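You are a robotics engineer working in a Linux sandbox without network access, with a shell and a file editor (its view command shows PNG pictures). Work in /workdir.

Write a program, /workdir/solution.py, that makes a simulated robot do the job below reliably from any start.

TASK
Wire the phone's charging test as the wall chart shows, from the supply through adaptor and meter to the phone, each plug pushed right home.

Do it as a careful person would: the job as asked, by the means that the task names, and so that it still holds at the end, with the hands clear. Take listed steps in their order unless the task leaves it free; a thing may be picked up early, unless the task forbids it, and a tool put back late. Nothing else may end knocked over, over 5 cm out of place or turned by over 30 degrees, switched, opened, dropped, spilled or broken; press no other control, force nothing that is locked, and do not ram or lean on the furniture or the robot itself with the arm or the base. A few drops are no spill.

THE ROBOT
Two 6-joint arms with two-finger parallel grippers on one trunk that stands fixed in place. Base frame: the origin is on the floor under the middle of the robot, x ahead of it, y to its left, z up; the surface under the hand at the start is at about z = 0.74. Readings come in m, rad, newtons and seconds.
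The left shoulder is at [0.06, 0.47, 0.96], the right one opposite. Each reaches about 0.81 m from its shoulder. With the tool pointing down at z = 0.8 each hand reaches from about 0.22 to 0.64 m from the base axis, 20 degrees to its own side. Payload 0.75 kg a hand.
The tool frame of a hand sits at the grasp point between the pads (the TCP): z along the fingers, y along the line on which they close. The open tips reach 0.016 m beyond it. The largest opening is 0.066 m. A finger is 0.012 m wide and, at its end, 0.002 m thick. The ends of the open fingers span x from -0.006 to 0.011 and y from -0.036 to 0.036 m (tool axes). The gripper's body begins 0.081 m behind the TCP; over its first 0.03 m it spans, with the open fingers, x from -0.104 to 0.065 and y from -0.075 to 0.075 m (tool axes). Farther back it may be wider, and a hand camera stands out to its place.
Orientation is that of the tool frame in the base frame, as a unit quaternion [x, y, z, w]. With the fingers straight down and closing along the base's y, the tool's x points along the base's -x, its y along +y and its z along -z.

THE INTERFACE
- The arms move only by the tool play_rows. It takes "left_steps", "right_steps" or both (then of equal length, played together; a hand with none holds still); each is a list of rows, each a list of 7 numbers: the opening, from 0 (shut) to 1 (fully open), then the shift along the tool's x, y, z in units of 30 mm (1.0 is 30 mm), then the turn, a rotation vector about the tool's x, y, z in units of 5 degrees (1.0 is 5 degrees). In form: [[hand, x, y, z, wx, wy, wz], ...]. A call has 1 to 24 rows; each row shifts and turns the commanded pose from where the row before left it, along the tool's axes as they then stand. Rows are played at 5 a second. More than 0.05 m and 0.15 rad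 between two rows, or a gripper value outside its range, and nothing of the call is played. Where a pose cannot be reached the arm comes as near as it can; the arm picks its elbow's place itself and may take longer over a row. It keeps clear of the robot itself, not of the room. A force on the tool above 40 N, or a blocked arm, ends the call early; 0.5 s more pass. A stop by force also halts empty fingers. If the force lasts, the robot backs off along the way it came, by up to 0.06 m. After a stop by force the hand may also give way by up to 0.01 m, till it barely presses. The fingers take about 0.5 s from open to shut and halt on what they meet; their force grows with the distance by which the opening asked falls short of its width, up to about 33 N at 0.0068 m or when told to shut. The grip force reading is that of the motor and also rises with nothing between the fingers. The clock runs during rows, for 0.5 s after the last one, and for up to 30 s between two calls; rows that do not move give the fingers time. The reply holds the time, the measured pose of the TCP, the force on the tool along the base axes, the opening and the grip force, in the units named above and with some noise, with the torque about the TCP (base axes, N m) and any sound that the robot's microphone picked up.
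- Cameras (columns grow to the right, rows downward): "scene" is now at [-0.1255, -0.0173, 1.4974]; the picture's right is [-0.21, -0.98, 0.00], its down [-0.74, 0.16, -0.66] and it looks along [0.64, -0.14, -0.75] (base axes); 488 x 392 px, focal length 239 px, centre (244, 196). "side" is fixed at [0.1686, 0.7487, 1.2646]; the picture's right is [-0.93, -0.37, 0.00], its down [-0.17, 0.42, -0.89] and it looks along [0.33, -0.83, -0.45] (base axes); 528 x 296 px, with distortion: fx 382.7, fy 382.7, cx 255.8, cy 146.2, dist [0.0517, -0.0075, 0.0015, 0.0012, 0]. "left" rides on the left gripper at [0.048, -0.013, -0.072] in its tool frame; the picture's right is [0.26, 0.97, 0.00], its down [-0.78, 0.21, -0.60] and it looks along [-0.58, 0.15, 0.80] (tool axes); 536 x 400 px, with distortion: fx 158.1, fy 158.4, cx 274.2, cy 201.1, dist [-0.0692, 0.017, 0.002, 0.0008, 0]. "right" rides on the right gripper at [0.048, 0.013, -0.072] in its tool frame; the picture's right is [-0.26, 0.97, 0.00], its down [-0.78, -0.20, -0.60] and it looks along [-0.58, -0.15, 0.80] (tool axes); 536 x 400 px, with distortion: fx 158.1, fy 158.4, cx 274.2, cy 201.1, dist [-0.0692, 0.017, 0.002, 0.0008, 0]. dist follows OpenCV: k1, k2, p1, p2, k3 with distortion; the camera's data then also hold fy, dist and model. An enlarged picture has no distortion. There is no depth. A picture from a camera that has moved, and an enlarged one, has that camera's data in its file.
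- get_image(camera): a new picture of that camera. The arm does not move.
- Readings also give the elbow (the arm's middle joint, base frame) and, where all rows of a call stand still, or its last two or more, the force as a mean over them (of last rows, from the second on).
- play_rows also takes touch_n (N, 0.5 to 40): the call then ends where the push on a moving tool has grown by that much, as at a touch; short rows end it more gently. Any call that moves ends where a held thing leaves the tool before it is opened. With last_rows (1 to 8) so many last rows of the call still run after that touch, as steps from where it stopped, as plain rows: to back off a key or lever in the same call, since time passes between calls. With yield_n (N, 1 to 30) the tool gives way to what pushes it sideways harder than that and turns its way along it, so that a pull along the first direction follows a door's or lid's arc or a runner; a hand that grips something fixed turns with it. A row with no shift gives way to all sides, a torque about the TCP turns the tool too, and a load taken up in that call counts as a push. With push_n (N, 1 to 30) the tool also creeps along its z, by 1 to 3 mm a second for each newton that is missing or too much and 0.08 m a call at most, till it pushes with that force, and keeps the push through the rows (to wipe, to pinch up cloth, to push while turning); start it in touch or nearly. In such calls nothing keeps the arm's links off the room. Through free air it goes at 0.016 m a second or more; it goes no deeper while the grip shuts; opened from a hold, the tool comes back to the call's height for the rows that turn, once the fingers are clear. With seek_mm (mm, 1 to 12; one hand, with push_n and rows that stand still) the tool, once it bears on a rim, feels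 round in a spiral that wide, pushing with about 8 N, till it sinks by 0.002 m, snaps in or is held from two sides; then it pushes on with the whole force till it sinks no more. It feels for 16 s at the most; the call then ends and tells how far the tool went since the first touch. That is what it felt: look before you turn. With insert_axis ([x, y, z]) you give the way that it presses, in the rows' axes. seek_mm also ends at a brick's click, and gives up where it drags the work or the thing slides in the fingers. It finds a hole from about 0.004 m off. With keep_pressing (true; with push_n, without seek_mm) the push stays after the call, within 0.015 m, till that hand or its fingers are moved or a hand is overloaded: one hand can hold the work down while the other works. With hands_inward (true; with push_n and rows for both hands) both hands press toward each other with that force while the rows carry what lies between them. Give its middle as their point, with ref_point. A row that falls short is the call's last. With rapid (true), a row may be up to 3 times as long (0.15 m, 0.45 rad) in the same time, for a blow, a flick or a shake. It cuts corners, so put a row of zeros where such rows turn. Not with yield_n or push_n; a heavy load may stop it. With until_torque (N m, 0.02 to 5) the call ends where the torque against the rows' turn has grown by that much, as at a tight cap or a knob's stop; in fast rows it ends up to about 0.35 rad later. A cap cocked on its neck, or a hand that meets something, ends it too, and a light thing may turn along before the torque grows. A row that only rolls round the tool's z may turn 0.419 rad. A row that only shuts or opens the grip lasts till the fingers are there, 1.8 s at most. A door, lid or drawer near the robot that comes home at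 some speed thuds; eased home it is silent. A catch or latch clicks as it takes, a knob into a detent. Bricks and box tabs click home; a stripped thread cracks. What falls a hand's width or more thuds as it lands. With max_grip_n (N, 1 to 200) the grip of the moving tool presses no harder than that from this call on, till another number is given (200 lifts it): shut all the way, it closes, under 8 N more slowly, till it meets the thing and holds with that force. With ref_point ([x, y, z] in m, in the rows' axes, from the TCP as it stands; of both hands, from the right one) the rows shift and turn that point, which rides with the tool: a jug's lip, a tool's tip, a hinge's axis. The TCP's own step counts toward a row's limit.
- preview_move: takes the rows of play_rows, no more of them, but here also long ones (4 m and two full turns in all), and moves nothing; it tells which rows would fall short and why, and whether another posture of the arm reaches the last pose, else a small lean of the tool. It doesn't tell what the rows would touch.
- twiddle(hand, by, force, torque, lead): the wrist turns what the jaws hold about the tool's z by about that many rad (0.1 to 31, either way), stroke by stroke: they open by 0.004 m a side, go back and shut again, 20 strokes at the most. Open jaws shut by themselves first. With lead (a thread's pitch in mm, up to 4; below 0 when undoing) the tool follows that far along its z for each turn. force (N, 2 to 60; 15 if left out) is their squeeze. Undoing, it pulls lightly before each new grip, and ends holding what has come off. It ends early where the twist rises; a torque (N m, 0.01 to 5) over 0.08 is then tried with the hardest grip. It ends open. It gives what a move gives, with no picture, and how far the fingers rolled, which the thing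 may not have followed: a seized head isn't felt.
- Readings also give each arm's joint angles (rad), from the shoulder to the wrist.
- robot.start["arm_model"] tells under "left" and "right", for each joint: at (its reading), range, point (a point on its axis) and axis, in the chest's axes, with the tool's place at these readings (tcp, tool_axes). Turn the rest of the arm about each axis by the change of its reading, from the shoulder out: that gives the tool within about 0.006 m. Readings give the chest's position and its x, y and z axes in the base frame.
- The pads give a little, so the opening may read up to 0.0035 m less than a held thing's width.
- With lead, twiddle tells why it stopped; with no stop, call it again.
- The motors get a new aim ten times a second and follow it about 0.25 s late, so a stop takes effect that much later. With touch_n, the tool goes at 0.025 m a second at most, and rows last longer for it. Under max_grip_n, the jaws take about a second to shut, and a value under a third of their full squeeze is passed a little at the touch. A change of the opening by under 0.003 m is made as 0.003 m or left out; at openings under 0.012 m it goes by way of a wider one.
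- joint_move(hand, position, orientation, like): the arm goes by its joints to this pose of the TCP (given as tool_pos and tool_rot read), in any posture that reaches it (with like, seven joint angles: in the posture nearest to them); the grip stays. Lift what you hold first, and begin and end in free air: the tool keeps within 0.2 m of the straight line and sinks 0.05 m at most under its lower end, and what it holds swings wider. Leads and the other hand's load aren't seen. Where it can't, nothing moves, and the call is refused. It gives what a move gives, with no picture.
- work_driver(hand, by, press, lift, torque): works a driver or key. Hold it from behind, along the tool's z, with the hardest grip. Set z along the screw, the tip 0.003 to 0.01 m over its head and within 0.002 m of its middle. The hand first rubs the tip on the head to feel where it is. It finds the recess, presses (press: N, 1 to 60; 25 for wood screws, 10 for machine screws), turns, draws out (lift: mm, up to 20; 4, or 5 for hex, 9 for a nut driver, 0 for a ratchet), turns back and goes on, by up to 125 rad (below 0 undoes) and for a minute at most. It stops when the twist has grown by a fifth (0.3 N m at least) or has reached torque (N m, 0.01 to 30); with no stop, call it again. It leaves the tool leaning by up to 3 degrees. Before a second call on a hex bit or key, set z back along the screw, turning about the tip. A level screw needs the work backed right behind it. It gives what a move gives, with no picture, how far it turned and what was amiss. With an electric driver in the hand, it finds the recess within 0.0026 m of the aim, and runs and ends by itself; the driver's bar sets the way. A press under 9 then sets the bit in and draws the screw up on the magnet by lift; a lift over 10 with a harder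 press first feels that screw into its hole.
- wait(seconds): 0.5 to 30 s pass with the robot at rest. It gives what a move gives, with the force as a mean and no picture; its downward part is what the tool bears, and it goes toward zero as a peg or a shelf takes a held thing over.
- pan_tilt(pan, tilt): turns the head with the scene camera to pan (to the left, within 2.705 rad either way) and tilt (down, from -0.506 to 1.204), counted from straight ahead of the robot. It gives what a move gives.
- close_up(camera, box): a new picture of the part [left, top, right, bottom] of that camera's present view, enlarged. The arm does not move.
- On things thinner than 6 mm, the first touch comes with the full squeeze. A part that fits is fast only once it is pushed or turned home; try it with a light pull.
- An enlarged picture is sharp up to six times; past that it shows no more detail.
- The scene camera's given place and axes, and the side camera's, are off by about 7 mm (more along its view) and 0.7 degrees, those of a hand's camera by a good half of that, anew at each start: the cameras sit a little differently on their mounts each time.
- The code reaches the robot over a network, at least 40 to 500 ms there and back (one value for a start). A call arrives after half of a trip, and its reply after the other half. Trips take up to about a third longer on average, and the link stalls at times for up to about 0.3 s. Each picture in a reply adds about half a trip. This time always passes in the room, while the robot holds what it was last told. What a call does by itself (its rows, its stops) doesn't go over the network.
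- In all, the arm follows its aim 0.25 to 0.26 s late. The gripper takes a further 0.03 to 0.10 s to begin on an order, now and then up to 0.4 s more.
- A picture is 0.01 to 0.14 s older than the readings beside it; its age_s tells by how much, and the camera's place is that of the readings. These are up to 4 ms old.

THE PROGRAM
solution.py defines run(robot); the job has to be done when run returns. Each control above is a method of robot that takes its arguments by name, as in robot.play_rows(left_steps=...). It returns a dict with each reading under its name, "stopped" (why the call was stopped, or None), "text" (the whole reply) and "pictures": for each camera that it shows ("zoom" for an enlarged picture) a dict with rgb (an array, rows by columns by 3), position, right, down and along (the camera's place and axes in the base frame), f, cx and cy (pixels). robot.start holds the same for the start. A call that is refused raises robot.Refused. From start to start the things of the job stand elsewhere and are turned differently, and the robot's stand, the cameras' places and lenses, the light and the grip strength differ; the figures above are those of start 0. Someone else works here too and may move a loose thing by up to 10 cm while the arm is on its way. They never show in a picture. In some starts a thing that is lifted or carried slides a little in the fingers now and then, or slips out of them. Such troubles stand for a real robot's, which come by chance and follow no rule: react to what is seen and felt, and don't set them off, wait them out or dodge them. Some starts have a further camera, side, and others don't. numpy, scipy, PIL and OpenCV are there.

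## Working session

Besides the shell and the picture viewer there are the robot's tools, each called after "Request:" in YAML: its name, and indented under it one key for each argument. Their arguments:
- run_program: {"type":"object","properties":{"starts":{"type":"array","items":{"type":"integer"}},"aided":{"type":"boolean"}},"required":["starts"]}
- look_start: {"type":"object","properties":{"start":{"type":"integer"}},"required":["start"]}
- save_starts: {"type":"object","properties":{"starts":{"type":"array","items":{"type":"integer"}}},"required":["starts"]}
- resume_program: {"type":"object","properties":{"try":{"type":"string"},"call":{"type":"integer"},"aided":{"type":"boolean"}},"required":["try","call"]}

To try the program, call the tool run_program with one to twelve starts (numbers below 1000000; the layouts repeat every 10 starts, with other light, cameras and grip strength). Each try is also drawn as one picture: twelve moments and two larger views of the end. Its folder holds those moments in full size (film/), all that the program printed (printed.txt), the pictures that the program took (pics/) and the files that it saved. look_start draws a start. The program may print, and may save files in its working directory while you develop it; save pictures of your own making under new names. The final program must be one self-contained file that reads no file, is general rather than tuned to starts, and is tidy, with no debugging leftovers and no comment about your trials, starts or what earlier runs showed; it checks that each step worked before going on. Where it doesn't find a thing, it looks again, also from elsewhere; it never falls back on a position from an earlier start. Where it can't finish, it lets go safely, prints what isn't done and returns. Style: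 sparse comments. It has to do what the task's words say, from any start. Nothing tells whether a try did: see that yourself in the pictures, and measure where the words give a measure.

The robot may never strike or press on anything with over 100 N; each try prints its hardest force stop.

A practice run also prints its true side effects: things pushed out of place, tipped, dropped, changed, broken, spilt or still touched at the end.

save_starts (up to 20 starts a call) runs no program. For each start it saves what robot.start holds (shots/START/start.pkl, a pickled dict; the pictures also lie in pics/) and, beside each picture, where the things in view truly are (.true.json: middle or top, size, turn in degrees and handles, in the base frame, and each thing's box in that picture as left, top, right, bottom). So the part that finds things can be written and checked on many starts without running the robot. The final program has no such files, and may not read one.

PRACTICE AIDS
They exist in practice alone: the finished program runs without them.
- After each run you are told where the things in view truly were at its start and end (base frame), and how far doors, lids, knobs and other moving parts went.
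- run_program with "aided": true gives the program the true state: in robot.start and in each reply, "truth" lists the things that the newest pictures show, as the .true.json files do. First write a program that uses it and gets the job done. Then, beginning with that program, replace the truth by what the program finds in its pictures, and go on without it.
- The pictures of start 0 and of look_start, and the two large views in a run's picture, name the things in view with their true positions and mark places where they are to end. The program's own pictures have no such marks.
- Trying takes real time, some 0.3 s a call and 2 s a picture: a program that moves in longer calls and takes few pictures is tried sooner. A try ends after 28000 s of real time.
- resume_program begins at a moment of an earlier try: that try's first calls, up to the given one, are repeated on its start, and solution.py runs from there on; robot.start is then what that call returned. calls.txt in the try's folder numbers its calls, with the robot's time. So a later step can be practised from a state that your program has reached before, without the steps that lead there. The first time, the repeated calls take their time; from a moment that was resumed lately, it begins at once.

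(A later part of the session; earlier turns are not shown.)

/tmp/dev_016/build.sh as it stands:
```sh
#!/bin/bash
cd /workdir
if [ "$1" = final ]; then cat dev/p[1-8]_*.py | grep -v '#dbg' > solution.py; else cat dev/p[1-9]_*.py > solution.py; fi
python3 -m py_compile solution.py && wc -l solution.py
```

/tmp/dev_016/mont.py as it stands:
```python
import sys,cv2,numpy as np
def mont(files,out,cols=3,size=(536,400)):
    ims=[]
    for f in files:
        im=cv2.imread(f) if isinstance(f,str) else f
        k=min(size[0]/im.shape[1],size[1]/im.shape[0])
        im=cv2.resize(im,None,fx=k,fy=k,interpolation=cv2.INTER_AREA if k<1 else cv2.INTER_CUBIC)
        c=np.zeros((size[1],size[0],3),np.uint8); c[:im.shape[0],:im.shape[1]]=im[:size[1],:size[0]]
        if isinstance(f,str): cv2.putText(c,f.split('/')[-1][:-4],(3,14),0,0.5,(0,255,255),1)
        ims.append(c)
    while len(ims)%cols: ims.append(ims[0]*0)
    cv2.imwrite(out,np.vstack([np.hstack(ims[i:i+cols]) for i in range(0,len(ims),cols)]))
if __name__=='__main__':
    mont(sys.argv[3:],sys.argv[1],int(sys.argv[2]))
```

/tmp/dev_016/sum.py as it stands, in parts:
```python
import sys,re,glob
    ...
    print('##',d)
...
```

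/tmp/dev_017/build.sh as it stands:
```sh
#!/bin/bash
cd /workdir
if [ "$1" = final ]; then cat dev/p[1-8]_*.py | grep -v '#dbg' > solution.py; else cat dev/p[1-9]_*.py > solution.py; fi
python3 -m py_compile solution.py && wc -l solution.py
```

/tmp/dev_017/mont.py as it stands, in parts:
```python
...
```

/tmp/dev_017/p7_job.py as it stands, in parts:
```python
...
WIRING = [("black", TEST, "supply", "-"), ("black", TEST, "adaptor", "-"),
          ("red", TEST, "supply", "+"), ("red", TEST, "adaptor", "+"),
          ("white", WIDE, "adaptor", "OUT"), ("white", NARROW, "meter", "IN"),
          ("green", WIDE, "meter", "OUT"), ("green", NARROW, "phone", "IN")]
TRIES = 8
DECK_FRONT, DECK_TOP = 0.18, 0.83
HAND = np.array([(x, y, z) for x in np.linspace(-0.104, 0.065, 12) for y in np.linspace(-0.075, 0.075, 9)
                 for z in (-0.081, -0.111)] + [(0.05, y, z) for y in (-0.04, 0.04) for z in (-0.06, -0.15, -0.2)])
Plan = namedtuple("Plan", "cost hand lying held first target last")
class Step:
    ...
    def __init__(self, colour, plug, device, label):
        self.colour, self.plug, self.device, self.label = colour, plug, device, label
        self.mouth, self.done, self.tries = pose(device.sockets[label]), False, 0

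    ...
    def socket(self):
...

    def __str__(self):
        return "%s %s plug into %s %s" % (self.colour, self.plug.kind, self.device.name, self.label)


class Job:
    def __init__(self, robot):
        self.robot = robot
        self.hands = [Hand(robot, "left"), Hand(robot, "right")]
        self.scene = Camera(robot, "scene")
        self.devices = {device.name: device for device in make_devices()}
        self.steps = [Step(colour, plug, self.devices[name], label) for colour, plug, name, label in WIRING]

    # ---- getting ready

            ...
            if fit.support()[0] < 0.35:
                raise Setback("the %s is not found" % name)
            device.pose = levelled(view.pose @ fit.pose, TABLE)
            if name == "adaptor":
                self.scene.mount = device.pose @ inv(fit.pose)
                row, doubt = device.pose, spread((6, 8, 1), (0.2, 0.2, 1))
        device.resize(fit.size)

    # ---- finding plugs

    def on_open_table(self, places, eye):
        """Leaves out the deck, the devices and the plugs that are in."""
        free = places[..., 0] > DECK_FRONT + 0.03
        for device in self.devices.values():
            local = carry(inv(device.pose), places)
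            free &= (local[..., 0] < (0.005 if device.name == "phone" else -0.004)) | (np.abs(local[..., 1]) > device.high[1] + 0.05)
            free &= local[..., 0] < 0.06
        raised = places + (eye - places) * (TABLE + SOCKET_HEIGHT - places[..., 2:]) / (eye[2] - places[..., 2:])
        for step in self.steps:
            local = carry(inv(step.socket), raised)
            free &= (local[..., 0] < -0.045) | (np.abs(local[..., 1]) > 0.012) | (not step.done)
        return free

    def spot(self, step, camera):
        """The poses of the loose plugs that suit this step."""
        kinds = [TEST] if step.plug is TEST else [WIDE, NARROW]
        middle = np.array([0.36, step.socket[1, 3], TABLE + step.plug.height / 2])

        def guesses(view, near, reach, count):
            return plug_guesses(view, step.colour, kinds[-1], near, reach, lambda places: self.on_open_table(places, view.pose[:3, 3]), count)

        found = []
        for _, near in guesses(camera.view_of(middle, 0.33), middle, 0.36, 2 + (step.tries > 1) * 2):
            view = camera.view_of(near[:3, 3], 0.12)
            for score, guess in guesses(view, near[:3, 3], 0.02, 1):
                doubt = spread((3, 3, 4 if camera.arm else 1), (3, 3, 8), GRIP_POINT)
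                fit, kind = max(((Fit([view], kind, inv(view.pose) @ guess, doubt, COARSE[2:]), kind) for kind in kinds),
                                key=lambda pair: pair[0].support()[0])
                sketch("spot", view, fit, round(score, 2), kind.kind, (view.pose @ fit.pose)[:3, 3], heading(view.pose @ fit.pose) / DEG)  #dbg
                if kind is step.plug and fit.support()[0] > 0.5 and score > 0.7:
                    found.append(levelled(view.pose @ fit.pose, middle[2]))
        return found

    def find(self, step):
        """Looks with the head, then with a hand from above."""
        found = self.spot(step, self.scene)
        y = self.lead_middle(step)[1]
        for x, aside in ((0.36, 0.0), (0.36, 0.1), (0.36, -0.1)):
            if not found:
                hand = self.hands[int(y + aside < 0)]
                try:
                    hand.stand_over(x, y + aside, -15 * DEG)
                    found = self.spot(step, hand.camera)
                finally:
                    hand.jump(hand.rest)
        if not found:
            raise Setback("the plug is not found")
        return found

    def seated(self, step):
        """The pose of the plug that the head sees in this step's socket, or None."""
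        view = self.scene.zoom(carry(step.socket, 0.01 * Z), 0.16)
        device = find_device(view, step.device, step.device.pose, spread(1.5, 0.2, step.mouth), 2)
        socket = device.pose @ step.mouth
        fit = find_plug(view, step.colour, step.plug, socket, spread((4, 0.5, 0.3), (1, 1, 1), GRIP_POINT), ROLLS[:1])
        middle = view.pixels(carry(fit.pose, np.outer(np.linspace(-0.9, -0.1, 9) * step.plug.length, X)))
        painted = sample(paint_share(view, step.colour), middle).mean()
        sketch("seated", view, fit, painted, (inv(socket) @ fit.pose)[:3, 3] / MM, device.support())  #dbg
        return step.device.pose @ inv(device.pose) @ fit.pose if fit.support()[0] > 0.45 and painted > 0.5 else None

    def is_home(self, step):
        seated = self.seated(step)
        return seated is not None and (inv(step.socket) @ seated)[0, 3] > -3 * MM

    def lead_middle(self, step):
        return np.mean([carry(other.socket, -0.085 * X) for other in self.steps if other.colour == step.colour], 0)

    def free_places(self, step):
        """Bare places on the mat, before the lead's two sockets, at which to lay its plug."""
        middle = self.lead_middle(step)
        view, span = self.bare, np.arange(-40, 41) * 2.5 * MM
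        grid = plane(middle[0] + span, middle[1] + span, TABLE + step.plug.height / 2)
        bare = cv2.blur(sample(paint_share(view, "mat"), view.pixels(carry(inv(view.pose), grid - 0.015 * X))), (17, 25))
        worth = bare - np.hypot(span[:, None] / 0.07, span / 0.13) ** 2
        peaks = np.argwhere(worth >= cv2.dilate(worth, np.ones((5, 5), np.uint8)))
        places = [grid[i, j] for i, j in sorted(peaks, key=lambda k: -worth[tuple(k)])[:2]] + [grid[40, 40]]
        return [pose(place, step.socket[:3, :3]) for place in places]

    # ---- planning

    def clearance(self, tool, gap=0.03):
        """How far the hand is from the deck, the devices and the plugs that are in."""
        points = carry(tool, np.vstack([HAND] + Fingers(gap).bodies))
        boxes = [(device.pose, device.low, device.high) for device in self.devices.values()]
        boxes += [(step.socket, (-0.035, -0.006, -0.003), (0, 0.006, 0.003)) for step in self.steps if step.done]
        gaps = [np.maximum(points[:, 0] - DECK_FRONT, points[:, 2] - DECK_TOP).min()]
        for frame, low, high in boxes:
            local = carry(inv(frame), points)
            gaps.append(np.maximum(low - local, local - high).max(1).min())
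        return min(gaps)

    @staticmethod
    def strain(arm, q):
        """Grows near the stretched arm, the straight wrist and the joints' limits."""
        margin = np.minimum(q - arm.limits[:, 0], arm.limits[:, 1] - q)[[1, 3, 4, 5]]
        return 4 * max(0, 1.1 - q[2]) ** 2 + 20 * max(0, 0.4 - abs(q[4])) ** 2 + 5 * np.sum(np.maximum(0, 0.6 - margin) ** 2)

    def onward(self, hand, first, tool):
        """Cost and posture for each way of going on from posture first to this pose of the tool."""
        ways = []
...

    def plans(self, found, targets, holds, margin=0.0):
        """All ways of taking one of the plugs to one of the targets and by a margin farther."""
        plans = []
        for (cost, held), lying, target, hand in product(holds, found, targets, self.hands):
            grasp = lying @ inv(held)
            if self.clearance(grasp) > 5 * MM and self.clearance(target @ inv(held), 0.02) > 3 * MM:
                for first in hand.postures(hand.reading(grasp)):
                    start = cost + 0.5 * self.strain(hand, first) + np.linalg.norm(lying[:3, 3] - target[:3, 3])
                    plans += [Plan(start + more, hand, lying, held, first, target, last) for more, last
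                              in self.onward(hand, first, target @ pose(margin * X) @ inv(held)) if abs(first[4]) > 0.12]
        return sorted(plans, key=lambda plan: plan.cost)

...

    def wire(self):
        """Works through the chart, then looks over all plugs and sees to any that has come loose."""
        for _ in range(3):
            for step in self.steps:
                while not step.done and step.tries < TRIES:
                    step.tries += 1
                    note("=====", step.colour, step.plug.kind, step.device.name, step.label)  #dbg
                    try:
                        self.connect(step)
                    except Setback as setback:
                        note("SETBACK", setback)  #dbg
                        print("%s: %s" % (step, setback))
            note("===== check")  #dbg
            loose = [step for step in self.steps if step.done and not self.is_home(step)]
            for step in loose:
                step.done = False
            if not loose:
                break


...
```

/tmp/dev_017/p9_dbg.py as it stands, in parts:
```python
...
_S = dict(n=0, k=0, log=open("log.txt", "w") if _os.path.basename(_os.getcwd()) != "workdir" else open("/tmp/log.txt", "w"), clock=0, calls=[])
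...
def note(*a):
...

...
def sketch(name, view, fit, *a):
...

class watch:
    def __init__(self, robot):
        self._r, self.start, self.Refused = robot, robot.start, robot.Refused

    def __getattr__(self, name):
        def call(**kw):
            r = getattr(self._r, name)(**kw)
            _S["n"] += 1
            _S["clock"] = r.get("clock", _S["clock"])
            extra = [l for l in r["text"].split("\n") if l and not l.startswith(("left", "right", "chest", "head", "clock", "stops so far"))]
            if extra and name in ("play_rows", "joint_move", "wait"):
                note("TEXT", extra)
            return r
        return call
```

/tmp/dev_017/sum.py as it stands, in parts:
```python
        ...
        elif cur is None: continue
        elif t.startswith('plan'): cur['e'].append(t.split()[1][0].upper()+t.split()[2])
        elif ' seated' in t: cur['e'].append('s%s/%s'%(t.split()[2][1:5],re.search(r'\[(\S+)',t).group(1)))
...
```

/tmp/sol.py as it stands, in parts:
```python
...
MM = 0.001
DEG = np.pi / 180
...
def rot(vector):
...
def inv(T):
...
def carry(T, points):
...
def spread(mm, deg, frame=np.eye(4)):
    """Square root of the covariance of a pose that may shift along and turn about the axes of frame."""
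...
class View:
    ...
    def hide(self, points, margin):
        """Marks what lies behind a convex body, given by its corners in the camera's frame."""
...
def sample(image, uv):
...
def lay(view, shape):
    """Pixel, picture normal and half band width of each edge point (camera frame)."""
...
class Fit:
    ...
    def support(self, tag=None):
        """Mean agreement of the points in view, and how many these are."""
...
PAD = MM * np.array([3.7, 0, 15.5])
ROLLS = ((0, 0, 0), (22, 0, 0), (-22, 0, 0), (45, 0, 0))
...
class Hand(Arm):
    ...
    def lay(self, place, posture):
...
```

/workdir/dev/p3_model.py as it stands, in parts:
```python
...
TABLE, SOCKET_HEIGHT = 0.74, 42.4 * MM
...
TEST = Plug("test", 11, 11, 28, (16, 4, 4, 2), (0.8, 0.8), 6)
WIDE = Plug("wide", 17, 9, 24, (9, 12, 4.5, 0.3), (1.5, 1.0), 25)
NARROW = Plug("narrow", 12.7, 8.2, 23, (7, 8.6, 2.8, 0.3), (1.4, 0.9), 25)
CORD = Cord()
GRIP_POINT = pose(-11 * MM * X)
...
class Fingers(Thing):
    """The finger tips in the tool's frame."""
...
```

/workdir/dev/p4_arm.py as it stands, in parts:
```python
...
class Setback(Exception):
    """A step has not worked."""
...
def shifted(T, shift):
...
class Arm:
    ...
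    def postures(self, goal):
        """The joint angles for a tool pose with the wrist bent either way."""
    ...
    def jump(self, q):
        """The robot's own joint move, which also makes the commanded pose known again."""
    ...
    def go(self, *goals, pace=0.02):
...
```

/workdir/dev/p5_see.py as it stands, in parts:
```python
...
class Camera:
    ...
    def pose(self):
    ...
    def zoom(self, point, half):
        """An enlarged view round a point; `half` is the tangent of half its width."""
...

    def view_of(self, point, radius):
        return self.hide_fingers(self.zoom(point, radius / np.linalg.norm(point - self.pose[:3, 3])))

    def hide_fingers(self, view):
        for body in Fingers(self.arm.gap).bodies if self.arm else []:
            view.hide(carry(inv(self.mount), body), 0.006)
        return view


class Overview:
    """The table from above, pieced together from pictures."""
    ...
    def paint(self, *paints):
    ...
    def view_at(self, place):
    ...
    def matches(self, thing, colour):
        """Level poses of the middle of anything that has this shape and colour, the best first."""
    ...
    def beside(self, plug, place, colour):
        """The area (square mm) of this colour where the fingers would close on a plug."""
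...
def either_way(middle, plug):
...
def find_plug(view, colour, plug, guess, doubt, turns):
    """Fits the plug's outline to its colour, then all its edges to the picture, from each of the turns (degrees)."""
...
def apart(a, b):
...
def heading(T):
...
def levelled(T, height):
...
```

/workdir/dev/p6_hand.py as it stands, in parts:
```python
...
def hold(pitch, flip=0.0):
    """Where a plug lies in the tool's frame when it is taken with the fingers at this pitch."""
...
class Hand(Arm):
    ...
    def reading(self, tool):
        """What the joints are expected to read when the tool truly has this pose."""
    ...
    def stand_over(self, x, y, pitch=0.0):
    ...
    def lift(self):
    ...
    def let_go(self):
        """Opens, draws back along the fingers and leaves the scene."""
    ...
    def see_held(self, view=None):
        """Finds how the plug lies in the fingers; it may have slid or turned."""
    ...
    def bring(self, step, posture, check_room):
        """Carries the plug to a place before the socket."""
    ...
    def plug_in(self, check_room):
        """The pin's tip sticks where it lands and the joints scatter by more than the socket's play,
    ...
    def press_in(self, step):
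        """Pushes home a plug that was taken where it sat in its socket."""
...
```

```bash
cd /workdir/dev; python3 - <<'EOF'
s=open('p7_job.py').read()
head=s[:s.index('    # ---- finding plugs')]
head=head.replace("TRIES = 8\n","TRIES = 12\n")
head=head.replace("self.mouth, self.done, self.tries = pose(device.sockets[label]), False, 0","self.mouth, self.done, self.tries, self.clearings = pose(device.sockets[label]), False, 0, 0")
head=head.replace('''"%s %s plug into %s %s" % (self.colour, self.plug.kind,''','''"%s %s into %s %s" % (self.colour, self.plug,''')
head=head.replace('''for colour, plug, name, label in WIRING]
''','''for colour, plug, name, label in WIRING]
        self.table = None
''')
find='''    # ---- finding plugs

    def obstacles(self):
        """Frame and corners of the deck, the devices and the plugs that are in."""
        return ([(np.eye(4), (0.05, -0.7, 0.7), (DECK_FRONT, 0.7, DECK_TOP))]
                + [(device.pose, device.low, device.high) for device in self.devices.values()]
                + [(step.socket, (-0.035, -0.006, -0.003), (0, 0.006, 0.003)) for step in self.steps if step.done])

    def overview(self, views, y, reach):
        for view, (frame, low, high) in product(views, self.obstacles()):
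            view.hide(carry(inv(view.pose) @ frame, list(product(*zip(low, high)))), 0.005)
        return Overview(views, (0.39, y, TABLE + 4 * MM), (0.2, reach))

    def lead(self, colour):
        return [step for step in self.steps if step.colour == colour]

    def lead_middle(self, colour):
        return np.mean([carry(step.socket, -0.085 * X) for step in self.lead(colour)], 0)

    def spot(self, step, table, depth=1):
        """The poses of the loose plugs that suit this step; their height may be off by depth (mm)."""
        kinds = [TEST] if step.plug is TEST else [WIDE, NARROW]
        doubt, plugs = spread((3, 2, depth), (3, 3, 8), GRIP_POINT), []
        for middle in table.matches(kinds[-1], step.colour)[:4]:
            view = table.view_at(middle[:3, 3])
            fit, kind = max(((find_plug(view, step.colour, kind, inv(view.pose) @ either_way(middle, kind)[0], doubt, ROLLS), kind)
                             for kind in kinds), key=lambda pair: pair[0].support()[0])
            sketch("spot", view, fit, table.scores[:4], kind.kind, (view.pose @ fit.pose)[:3, 3], heading(view.pose @ fit.pose) / DEG)  #dbg
            if fit.support()[0] > 0.66 and all(apart(middle, other) > 0.015 for other, _, _ in plugs):
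                plugs.append((middle, kind, levelled(view.pose @ fit.pose, TABLE + kind.height / 2)))
            if len(plugs) == sum(not other.done for other in self.lead(step.colour)):
                break
        return [place for _, kind, place in plugs if kind is step.plug]

    def find(self, step):
        """Looks with the head, then farther to the sides, then with a hand from above."""
        y = self.lead_middle(step.colour)[1]
        views = []
        for aside in (0.14, 0.42):
            views += [self.scene.zoom(np.array([0.385, y + side * aside, TABLE]), 0.21) for side in (1, -1)]
            self.table = self.overview(views, y, aside + 0.2)
            found = self.spot(step, self.table)
            picture(self, step, found)  #dbg
            if found:
                return found
        y += (0, 0.1, -0.1)[step.tries % 3]
        hand = self.hands[int(y < 0)]
        try:
            hand.stand_over(0.36, y, -15 * DEG)
            view = hand.camera.hide_fingers(hand.camera.zoom(np.array([0.36, y, TABLE]), 0.9))
            return self.spot(step, self.overview([view], y, 0.25), 6)
        finally:
            hand.jump(hand.rest)

    def hindrance(self, step, place):
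        """The colour of another lead that lies where the fingers would close on this plug, or None."""
        area, colour = max((self.table.beside(step.plug, place, other.colour), other.colour)
                           for other in self.steps if other.colour != step.colour)
        note("beside", colour, area)  #dbg
        return colour if area > 30 else None

    def cord_pieces(self, colour, near):
        """Pieces of a lead's cord that lie in the open, those nearest to a point first."""
        pieces = [either_way(levelled(middle, TABLE + CORD.height / 2), CORD)[0] for middle in self.table.matches(CORD, colour)
                  if all(apart(middle, step.socket) > 0.1 for step in self.lead(colour) if step.done)]
        return sorted(pieces, key=lambda piece: np.linalg.norm(carry(piece, -CORD.length / 2 * X) - near))

    def free_places(self, step):
        """Bare places on the mat, before the lead's two sockets, at which to lay its plug."""
        middle, places = self.lead_middle(step.colour), self.table.places + 0.015 * X
        bare = cv2.blur(self.table.paint("mat"), (30, 44))
        worth = bare - np.sum(((places - middle)[..., :2] / (0.12, 0.25)) ** 2, -1)
        peaks = np.argwhere(worth >= cv2.dilate(worth, np.ones((9, 9), np.uint8)))
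        best = [places[i, j] for i, j in sorted(peaks, key=lambda k: -worth[tuple(k)])[:2]] + [middle, middle - 0.03 * X]
        return [pose((x, y, TABLE + step.plug.height / 2), step.socket[:3, :3]) for x, y, _ in best]

'''
a=s.index('    def seated('); b=s.index('    def is_home')
seat=s[a:b].replace('''if fit.support()[0] > 0.45 and painted > 0.5 else None''','''if fit.support()[0] + painted > 1.1 else None''')
seat+='''    def is_home(self, step):
        seated = self.seated(step)
        return seated is not None and (inv(step.socket) @ seated)[0, 3] > -2.5 * MM

'''
plan='''    # ---- planning

    def clearance(self, tool, gap=0.03):
        points, gaps = carry(tool, np.vstack([HAND] + Fingers(gap).bodies)), []
        for frame, low, high in self.obstacles():
            local = carry(inv(frame), points)
            gaps.append(np.maximum(low - local, local - high).max(1).min())
        return min(gaps)

'''
a=s.index('    @staticmethod'); b=s.index('    def plans(')
plan+=s[a:b]+'''    def best_plan(self, moves, holds, margin=0.0):
        """The best way of making one of the moves (cost, from, to) and going on by a margin, or None."""
        plans = []
        for (cost, held), (extra, lying, target), hand in product(holds, moves, self.hands):
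            grasp = lying @ inv(held)
            if self.clearance(grasp) > 5 * MM and self.clearance(target @ inv(held), 0.02) > 3 * MM:
                for first in hand.postures(hand.reading(grasp)):
                    start = cost + extra + 0.5 * self.strain(hand, first) + apart(lying, target)
                    plans += [Plan(start + more, hand, lying, held, first, target, last) for more, last
                              in self.onward(hand, first, target @ pose(margin * X) @ inv(held)) if abs(first[4]) > 0.12]
        return min(plans, key=lambda plan: plan.cost, default=None)

    def has_slack(self, colour, piece, target):
        """Whether a piece of cord can go to target without pulling at the lead's plugs that are in."""
        ends = [step.socket @ pose(-0.035 * X) for step in self.lead(colour) if step.done]
        return sum(apart(target, end) for end in ends) < max(0.23, sum(apart(piece, end) for end in ends))

'''
do='''    # ---- making a plug ready to be taken

    def shift(self, colour, thing, moves):
        """Takes a plug or a piece of cord any way that is possible and lays it elsewhere. False if there is no way."""
        pitches, best = ((20, 0, -20, 35), 0) if thing is CORD else ((40, 25, 10, -5, -20), 25)
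        holds = [(abs(pitch - best) / 80, hold(pitch * DEG, flip)) for pitch in pitches for flip in (0, np.pi)]
        plan = self.best_plan([move for move in moves if thing is not CORD or self.has_slack(colour, *move[1:])], holds)
        if plan:
            note("plan", plan.hand.side, "shift-%s-%s" % (colour, str(thing)[:4]), plan.cost, plan.held[:3, 0], plan.first, plan.last, plan.lying[:3, 3], heading(plan.lying) / DEG, plan.target[:3, 3], heading(plan.target) / DEG)  #dbg
            try:
                plan.hand.grasp(colour, thing, plan.lying, plan.held, plan.first)
                plan.hand.lift()
                plan.hand.lay(plan.target @ inv(plan.held), plan.last)
            finally:
                plan.hand.let_go()
        return plan is not None

    def clear_away(self, colour, place):
        """Lifts another lead's cord off the plug that lies at place."""
        grip, moves = (place @ GRIP_POINT), []
        for piece, aside in product(self.cord_pieces(colour, grip[:3, 3])[:6], (0.045, -0.045)):
            distance = apart(piece @ GRIP_POINT, grip)
            if distance < 0.075:
                moves.append((20 * distance + (aside * (inv(piece) @ grip)[1, 3] > 0), piece, piece @ pose(aside * Y)))
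        return self.shift(colour, CORD, moves)

    def tow(self, step, place):
        """Takes the plug that lies at place by its cord to a free place, and turns it as far as can be done."""
        moves, pieces = [], self.cord_pieces(step.colour, carry(place, -(step.plug.length + 0.025) * X))
        for piece, free, share in product(pieces[:6:2], self.free_places(step)[::2], (1, 0.5, 0)):
            turn = heading(inv(place) @ free)
            target = pose(free[:3, 3], rot(share * turn * Z)) @ pose(-place[:3, 3]) @ piece
            moves.append((10 * apart(piece, place) + (1 - share) * abs(turn), piece, target))
        return self.shift(step.colour, CORD, moves)

    def lay_out(self, step, found):
        """Lays an awkwardly lying plug straight."""
        moves = [(0.3 * rank, place, free) for place in found for rank, free in enumerate(self.free_places(step))]
        if not (self.shift(step.colour, step.plug, moves) or any(self.tow(step, place) for place in found)):
            raise Setback("there is no way to take the plug")

    def gather(self, step):
        """Draws the outlying part of a lead, whose plug is not in sight, to the middle."""
        middle = self.lead_middle(step.colour)
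        moves = [(-apart(piece, pose(middle)), piece, shifted(piece, np.clip(middle - piece[:3, 3], -0.08, 0.08) * (1, 1, 0)))
                 for piece in self.cord_pieces(step.colour, middle)[-8:]]
        if not self.shift(step.colour, CORD, moves):
            raise Setback("the plug is not found")

    # ---- plugging in

    def put_back(self, hand, step):
        """Lays a plug that has not gone in down on the mat."""
        hand.go(hand.pose @ hand.held @ pose(-(step.plug.pin + 0.01) * X) @ inv(hand.held), pace=0.004)
        for place in self.free_places(step):
            tool = place @ inv(hand.meant)
            for _, posture in self.onward(hand, hand.q, tool):
                if self.clearance(tool) > 5 * MM:
                    return hand.lay(tool, posture)
        x, _, z = carry(hand.truly, PAD)
        hand.lay(shifted(hand.truly, (min(step.socket[0, 3] - 0.08 - x, 0), 0, TABLE + 6 * MM - z)), hand.q)

    def insert(self, step, plan, seated):
        hand = plan.hand
        note("plan", hand.side, np.arcsin(plan.held[2, 0]) / DEG, plan.cost, plan.first, plan.last)  #dbg

        def check_room():
            if self.clearance(step.socket @ inv(hand.held), hand.gap) < 0 or hand.held[2, 0] < np.sin(10 * DEG):
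                raise Setback("the plug has shifted too far in the fingers")

        try:
            hand.grasp(step.colour, step.plug, plan.lying, plan.held, plan.first)
            if not seated:
                hand.lift()
            hand.see_held()
            if not seated:
                hand.bring(step, plan.last, check_room)
            if not (seated and hand.press_in(step)):
                hand.plug_in(check_room)
        except Setback:
            if hand.held is not None:
                self.put_back(hand, step)
            raise
        finally:
            hand.let_go()
        step.done = self.is_home(step)

    def connect(self, step):
        """Puts the step's plug in, or does something that brings this nearer."""
        best = (40, 35, 45)[(step.tries - 1) % 3]
        holds = [(abs(pitch - best) / 40, hold(pitch * DEG)) for pitch in (40, 45, 35, 50, 30, 25)]
        seated = self.seated(step) if step.tries > 1 else None
        plan = None if seated is None else self.best_plan([(0, seated, step.socket)], holds, 0.012)
        if plan:
            return self.insert(step, plan, True)
        found = self.find(step)
        if not found:
            return self.gather(step)
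        hindrances = [self.hindrance(step, place) for place in found]
        if not all(hindrances):
            found = [place for place, colour in zip(found, hindrances) if not colour]
        elif step.clearings < 3:
            step.clearings += 1
            if (step.clearings != 2 and self.clear_away(hindrances[0], found[0])) or self.tow(step, found[0]):
                return
        leftmost = max(place[1, 3] for place in found)
        plan = self.best_plan([(6 * (leftmost - place[1, 3]), place, step.socket) for place in found], holds, 0.012)
        return self.insert(step, plan, False) if plan else self.lay_out(step, found)

'''
tail=s[s.index('    def wire(self)'):]
open('p7_job.py','w').write(head+find+seat+plan+do+tail)
s=open('p5_see.py').read()
a=s.index('    def view_of'); b=s.index('    def hide_fingers')
s=s[:a]+s[b:]
s=s.replace("for body in Fingers(self.arm.gap).bodies if self.arm else []:","for body in Fingers(self.arm.gap).bodies:")
open('p5_see.py','w').write(s)
s=open('p9_dbg.py').read()
s=s.replace('''class watch:''','''def picture(job, step, found):
    ov = job.table
    im = np.zeros(ov.source.shape + (3,), np.uint8)
    for k, (v, uv) in enumerate(zip(ov.views, ov.pixels)):
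        im[ov.source == k] = sample(v.rgb, uv)[ov.source == k]
    im = np.ascontiguousarray(np.where(ov.seen[..., None], im, im // 3)[::-1, ::-1, ::-1])

    def px(p):
        ij = (np.asarray(p)[:2] - ov.places[0, 0, :2]) / ov.CELL
        return int(round(ov.source.shape[1] - 1 - ij[1])), int(round(ov.source.shape[0] - 1 - ij[0]))
    for T in found:
        cv2.arrowedLine(im, px(carry(T, 0.016 * X)), px(carry(T, 0.03 * X)), (255, 255, 0), 1, tipLength=0.5)
    cv2.putText(im, "%d %s %s" % (_S["n"], step.colour, step.device.name), (3, 280), 0, 0.5, (255, 255, 255))
    cv2.imwrite("t%04d.jpg" % _S["n"], im, [cv2.IMWRITE_JPEG_QUALITY, 92])


class watch:''')
open('p9_dbg.py','w').write(s)
EOF
./build.sh; grep -n "self.table" p7_job.py | head -20
```

```text
1612 solution.py
38:        self.table = None
119:            self.table = self.overview(views, y, aside + 0.2)
120:            found = self.spot(step, self.table)
135:        area, colour = max((self.table.beside(step.plug, place, other.colour), other.colour)
142:        pieces = [either_way(levelled(middle, TABLE + CORD.height / 2), CORD)[0] for middle in self.table.matches(CORD, colour)
148:        middle, places = self.lead_middle(step.colour), self.table.places + 0.015 * X
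149:        bare = cv2.blur(self.table.paint("mat"), (30, 44))
```

```bash
cd /workdir/dev; python3 - <<'EOF'
s=open('p7_job.py').read()
a=s.index('    def find(self, step)'); b=s.index('        y += (0, 0.1, -0.1)')
s=s[:a]+'''    def look_over(self, step, *asides):
        y = self.lead_middle(step.colour)[1]
        views = [self.scene.zoom(np.array([0.385, y + aside, TABLE]), 0.21) for aside in asides]
        self.table = self.overview(views, y, max(asides) + 0.2)

    def find(self, step):
        """Looks in the head's overview, then farther to the sides, then with a hand from above."""
        found = self.spot(step, self.table)
        picture(self, step, found)  #dbg
        if not found:
            self.look_over(step, -0.38, -0.12, 0.12, 0.38)
            found = self.spot(step, self.table)
        if found:
            return found
        y = self.lead_middle(step.colour)[1] + (0, 0.1, -0.1)[step.tries % 3]
'''+s[s.index('        hand = self.hands[int(y < 0)]'):]
s=s.replace('''        seated = self.seated(step) if step.tries > 1 else None
        plan =''','''        self.look_over(step, -0.14, 0.14)
        seated = self.seated(step) if step.tries > 1 else None
        plan =''')
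open('p7_job.py','w').write(s)
s=open('sum.py').read()
s=s.replace("t.split()[1][0].upper()+t.split()[2])","t.split()[1][0].upper()+t.split()[2]+'(%s)'%t.split()[3][:3])")
open('sum.py','w').write(s)
EOF
./build.sh; python3 -m pyflakes ../solution.py 2>/dev/null | head
```

```text
1616 solution.py
```

Request:
run_program:
  starts: [15,14,12]

```text
start 15: the program ran to its end; ended at 811 s after 525 calls; force stops 0; side effects: none; picture: runs/019_start15/film.png
truly, at the start (base frame, m): black lead middle [0.254, 0.143, 0.743]; black test plug middle [0.375, 0.16, 0.745], turned -101.0 degrees; black test plug middle [0.359, 0.081, 0.745], turned -101.0 degrees; red lead middle [0.343, 0.041, 0.744]; red test plug middle [0.459, 0.067, 0.745], turned -94.0 degrees; red test plug middle [0.453, -0.013, 0.745], turned -94.0 degrees; white lead middle [0.338, -0.167, 0.743]; white wide plug middle [0.414, -0.075, 0.744], turned -60.0 degrees; white narrow plug middle [0.451, -0.145, 0.744], turned -60.0 degrees; green lead middle [0.386, -0.232, 0.743]; green wide plug middle [0.505, -0.232, 0.744], turned -110.0 degrees; green narrow plug middle [0.477, -0.307, 0.744], turned -110.0 degrees
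truly, at the end (base frame, m): black lead middle [0.411, 0.213, 0.761]; black test plug middle [0.519, 0.292, 0.782], turned -90.0 degrees; black test plug middle [0.519, 0.13, 0.782], turned -90.0 degrees; red lead middle [0.411, 0.167, 0.763]; red test plug middle [0.519, 0.242, 0.782], turned -90.0 degrees; red test plug middle [0.519, 0.083, 0.782], turned -90.0 degrees; white lead middle [0.414, -0.05, 0.76]; white wide plug middle [0.517, 0.027, 0.782], turned -90.0 degrees; white narrow plug middle [0.517, -0.088, 0.782], turned -90.0 degrees; green lead middle [0.423, -0.184, 0.764]; green wide plug middle [0.517, -0.148, 0.782], turned -90.0 degrees; green narrow plug middle [0.517, -0.282, 0.782], turned -92.0 degrees
All eight plugs are home.

start 14: the program ran to its end; ended at 983 s after 609 calls; force stops 0; side effects: none; picture: runs/019_start14/film.png
truly, at the start (base frame, m): black lead middle [0.281, 0.27, 0.743]; black test plug middle [0.402, 0.275, 0.745], turned -106.0 degrees; black test plug middle [0.38, 0.199, 0.746], turned -106.0 degrees; red lead middle [0.383, 0.18, 0.743]; red test plug middle [0.494, 0.244, 0.745], turned -110.0 degrees; red test plug middle [0.466, 0.168, 0.745], turned -110.0 degrees; white lead middle [0.327, -0.006, 0.742]; white wide plug middle [0.44, -0.042, 0.744], turned -127.0 degrees; white narrow plug middle [0.391, -0.105, 0.744], turned -127.0 degrees; green lead middle [0.326, -0.286, 0.742]; green wide plug middle [0.441, -0.256, 0.744], turned -95.0 degrees; green narrow plug middle [0.433, -0.336, 0.744], turned -95.0 degrees
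truly, at the end (base frame, m): black lead middle [0.411, 0.212, 0.763]; black test plug middle [0.519, 0.292, 0.782], turned -90.0 degrees; black test plug middle [0.519, 0.13, 0.782], turned -90.0 degrees; red lead middle [0.403, 0.212, 0.759]; red test plug middle [0.519, 0.243, 0.782], turned -90.0 degrees; red test plug middle [0.46, 0.18, 0.752], turned 178.0 degrees; white lead middle [0.409, -0.026, 0.761]; white wide plug middle [0.517, 0.028, 0.782], turned -90.0 degrees; white narrow plug middle [0.517, -0.087, 0.781], turned -90.0 degrees; green lead middle [0.411, -0.212, 0.762]; green wide plug middle [0.517, -0.148, 0.782], turned -90.0 degrees; green narrow plug middle [0.517, -0.283, 0.782], turned -90.0 degrees
black test plug into adaptor -: the test plug is not where it was
red test plug into adaptor +: the fingers have not closed on the cord
red test plug into adaptor +: the fingers have not closed on the cord
red test plug into adaptor +: the fingers have not closed on the cord
red test plug into adaptor +: the fingers have not closed on the cord
red test plug into adaptor +: the fingers have not closed on the cord
red test plug into adaptor +: the fingers have not closed on the cord
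red test plug into adaptor +: the fingers have not closed on the cord
red test plug into adaptor +: the fingers have not closed on the cord
red test plug into adaptor +: the fingers have not closed on the cord
red test plug into adaptor +: the test plug is not where it was
Not done: red test plug into adaptor +

start 12: the program ran to its end; ended at 530 s after 365 calls; force stops 1, the hardest at 40 N; side effects: none; picture: runs/019_start12/film.png
truly, at the start (base frame, m): black lead middle [0.317, 0.26, 0.743]; black test plug middle [0.417, 0.329, 0.745], turned -74.0 degrees; black test plug middle [0.437, 0.252, 0.745], turned -77.0 degrees; red lead middle [0.319, 0.166, 0.744]; red test plug middle [0.441, 0.178, 0.745], turned -102.0 degrees; red test plug middle [0.42, 0.1, 0.745], turned -108.0 degrees; white lead middle [0.371, 0.062, 0.742]; white wide plug middle [0.489, 0.074, 0.744], turned -103.0 degrees; white narrow plug middle [0.468, -0.003, 0.744], turned -104.0 degrees; green lead middle [0.38, -0.149, 0.742]; green wide plug middle [0.486, -0.098, 0.744], turned -84.0 degrees; green narrow plug middle [0.494, -0.177, 0.744], turned -84.0 degrees
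truly, at the end (base frame, m): black lead middle [0.411, 0.313, 0.761]; black test plug middle [0.519, 0.392, 0.782], turned -90.0 degrees; black test plug middle [0.518, 0.23, 0.782], turned -90.0 degrees; red lead middle [0.41, 0.264, 0.762]; red test plug middle [0.519, 0.342, 0.782], turned -90.0 degrees; red test plug middle [0.519, 0.183, 0.782], turned -90.0 degrees; white lead middle [0.41, 0.074, 0.761]; white wide plug middle [0.517, 0.128, 0.782], turned -90.0 degrees; white narrow plug middle [0.517, 0.013, 0.782], turned -90.0 degrees; green lead middle [0.411, -0.113, 0.761]; green wide plug middle [0.517, -0.048, 0.782], turned -90.0 degrees; green narrow plug middle [0.517, -0.183, 0.782], turned -90.0 degrees; pink polishing cloth middle [0.34, 0.656, 0.758], its own corners [[0.343, 0.575, 0.741], [0.279, 0.669, 0.741], [0.308, 0.767, 0.752], [0.385, 0.603, 0.741]], 38% lying open
All eight plugs are home.
```

```bash
cd /workdir; python3 dev/sum.py runs/019* | cut -c1-230; python3 dev/mont.py /tmp/m.png 4 runs/019_start14/t0*.jpg
```

```text
## runs/019_start12
   16 black test supply - | L50(0.5) g....l. p8 p11 p14 SNAP p17 s0.84/1.29
   54 black test adaptor - | L40(0.3) g....l. p8 SNAP p11 s0.73/-0.431
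   90 red test supply + | L45(0.4) g....l. p8 p11 p14 SNAP p17 s0.81/1.42
  128 red test adaptor + | Lshift-white-cord(0.8) g
  152 red test adaptor + | s0.52/1.64 L25(0.6) g....l. p8 p11 SNAP p14 s0.78/1.32
  190 white wide adaptor OUT | L40(0.4) g....l. p8 p11 p14 SNAP p17 s0.92/0.075
  229 white narrow meter IN | L40(1.3) g....l. p8 p11 SNAP p14 s0.83/0.381
  266 green wide meter OUT | R40(0.6) g....l. p8 p11 SNAP p14 s0.93/-0.024
  303 green narrow phone IN | R40(0.1) g....l. p8l.l.l.l. p8 p11 p14 p17 p20 <350 stopped in row 3 (right hand): the force on the tool p> p23 s0.82/0.02
  357 check | s0.83/1.05 s0.73/-0.143 s0.80/1.03 s0.78/1.41 s0.92/0.056 s0.84/0.260 s0.92/-0.206 s0.82/-0.05
## runs/019_start14
   16 black test supply - | L45(0.4) g....l. p8 p11 p14 SNAP p17 s0.86/1.04
   55 black test adaptor - | Lshift-red-cord(0.5) g
   75 black test adaptor - | s0.36/1.78 L40(0.8) [86 SETBACK the test plug is not where it was]
   86 black test adaptor - | s0.36/1.73 L45(0.6) gg....l. p8 p11 p14 SNAP p17 s0.78/1.08
  129 red test supply + | L45(0.2) gg....l. p8 p11 p14 SNAP p17 s0.8/1.17
  170 red test adaptor + | Lshift-red-cord(0.7) g
  192 red test adaptor + | s0.38/2.36 Lshift-red-cord(0.7) g [211 SETBACK the fingers have not closed on the cord]
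  211 red test adaptor + | s0.34/2.39 Lshift-red-cord(0.7) g [230 SETBACK the fingers have not closed on the cord]
  230 red test adaptor + | s0.35/2.24 Lshift-red-cord(0.7) g [249 SETBACK the fingers have not closed on the cord]
  249 red test adaptor + | s0.32/1.94 Lshift-red-cord(0.7) g [268 SETBACK the fingers have not closed on the cord]
  268 red test adaptor + | s0.33/2.69 Lshift-red-cord(0.6) g [287 SETBACK the fingers have not closed on the cord]
  287 red test adaptor + | s0.32/2.13 Lshift-red-cord(0.7) g [306 SETBACK the fingers have not closed on the cord]
  306 red test adaptor + | s0.37/2.35 Lshift-red-cord(0.6) g [325 SETBACK the fingers have not closed on the cord]
  325 red test adaptor + | s0.37/2.35 Lshift-red-cord(0.7) g [344 SETBACK the fingers have not closed on the cord]
  344 red test adaptor + | s0.37/2.05 Lshift-red-cord(0.7) g [363 SETBACK the fingers have not closed on the cord]
  363 red test adaptor + | s0.35/2.26 Lshift-red-cord(0.7) g <380 heard: pop)>
  387 red test adaptor + | s0.35/2.38 L50(0.7) [397 SETBACK the test plug is not where it was]
  397 white wide adaptor OUT | L40(0.7) gg....l. p8l.l.l. p8 p11 SNAP p14 s0.94/0.445
  445 white narrow meter IN | R40(0.5) g....l. p8 p11 SNAP p14 s0.88/-0.625
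  482 green wide meter OUT | R40(0.3) g....l. p8 SNAP p11 s0.93/0.299
  517 green narrow phone IN | R40(0.3) g....l. p8 p11 SNAP p14 s0.83/0.89
  553 check | s0.84/0.697 s0.77/0.83 s0.37/2.23 s0.94/0.350 s0.88/-0.677 s0.92/0.067 s0.83/0.91
  560 red test supply + | s0.35/2.36 L45(0.5) gg....l.l. p8 p11 SNAP p14 s0.62/1.78
  602 check | s0.83/0.720 s0.77/0.90 s0.62/1.62 s0.94/0.341 s0.88/-0.725 s0.93/0.035 s0.83/0.94
## runs/019_start15
   16 black test supply - | L45(0.3) gg....l. p8 p11 p14 SNAP p17 s0.83/1.25
   57 black test adaptor - | L40(0.7) g....l. p8 p11 p14 SNAP p17 s0.75/0.84
   98 red test supply + | L40(0.3) gg....l. p8 p11 p14 SNAP p17 s0.78/1.41
  139 red test adaptor + | L30(0.9) g....l. p8 p11 p14 SNAP p17 s0.84/1.02
  178 white wide adaptor OUT | R50(2.4) g....l. p8 p11 p14 p17 p20 <214 stopped in row 3 (right hand): the arm was blocked; th> p23 s0.92/-0.324
  221 white narrow meter IN | R40(0.6) g....l. p8 p11 SNAP p14 s0.80/-0.086
  258 green wide meter OUT | Rshift-green-cord(0.8) g
  278 green wide meter OUT | s0.64/0.074 Rshift-green-cord(1.0) g
  301 green wide meter OUT | s0.62/-0.079 R45(0.3) g....l. p8 p11 SNAP p14 s0.91/-0.107
  339 green narrow phone IN | R40(0.2) g....l. p8 p11 p14 p17 p20 p23l. p8 p11 p14 p17 p20 p23 p26l. p8 p11l.l. p8 p11 p14 p17 p20 p23 s0.57/-2.39
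  423 green narrow phone IN | s0.53/-2.33 R35(0.1) g....l.l. p8 p11 p14 p17 p20 p23 s0.56/-2.35
  469 green narrow phone IN | s0.53/-2.45 R45(0.1) gg....l. p8 p11 p14 p17l. p8 SNAP p11 s0.79/0.83
  517 check | s0.84/1.20 s0.79/0.89 s0.78/1.39 s0.81/1.18 s0.93/-0.126 s0.82/0.037 s0.90/0.006 s0.79/0.97
```

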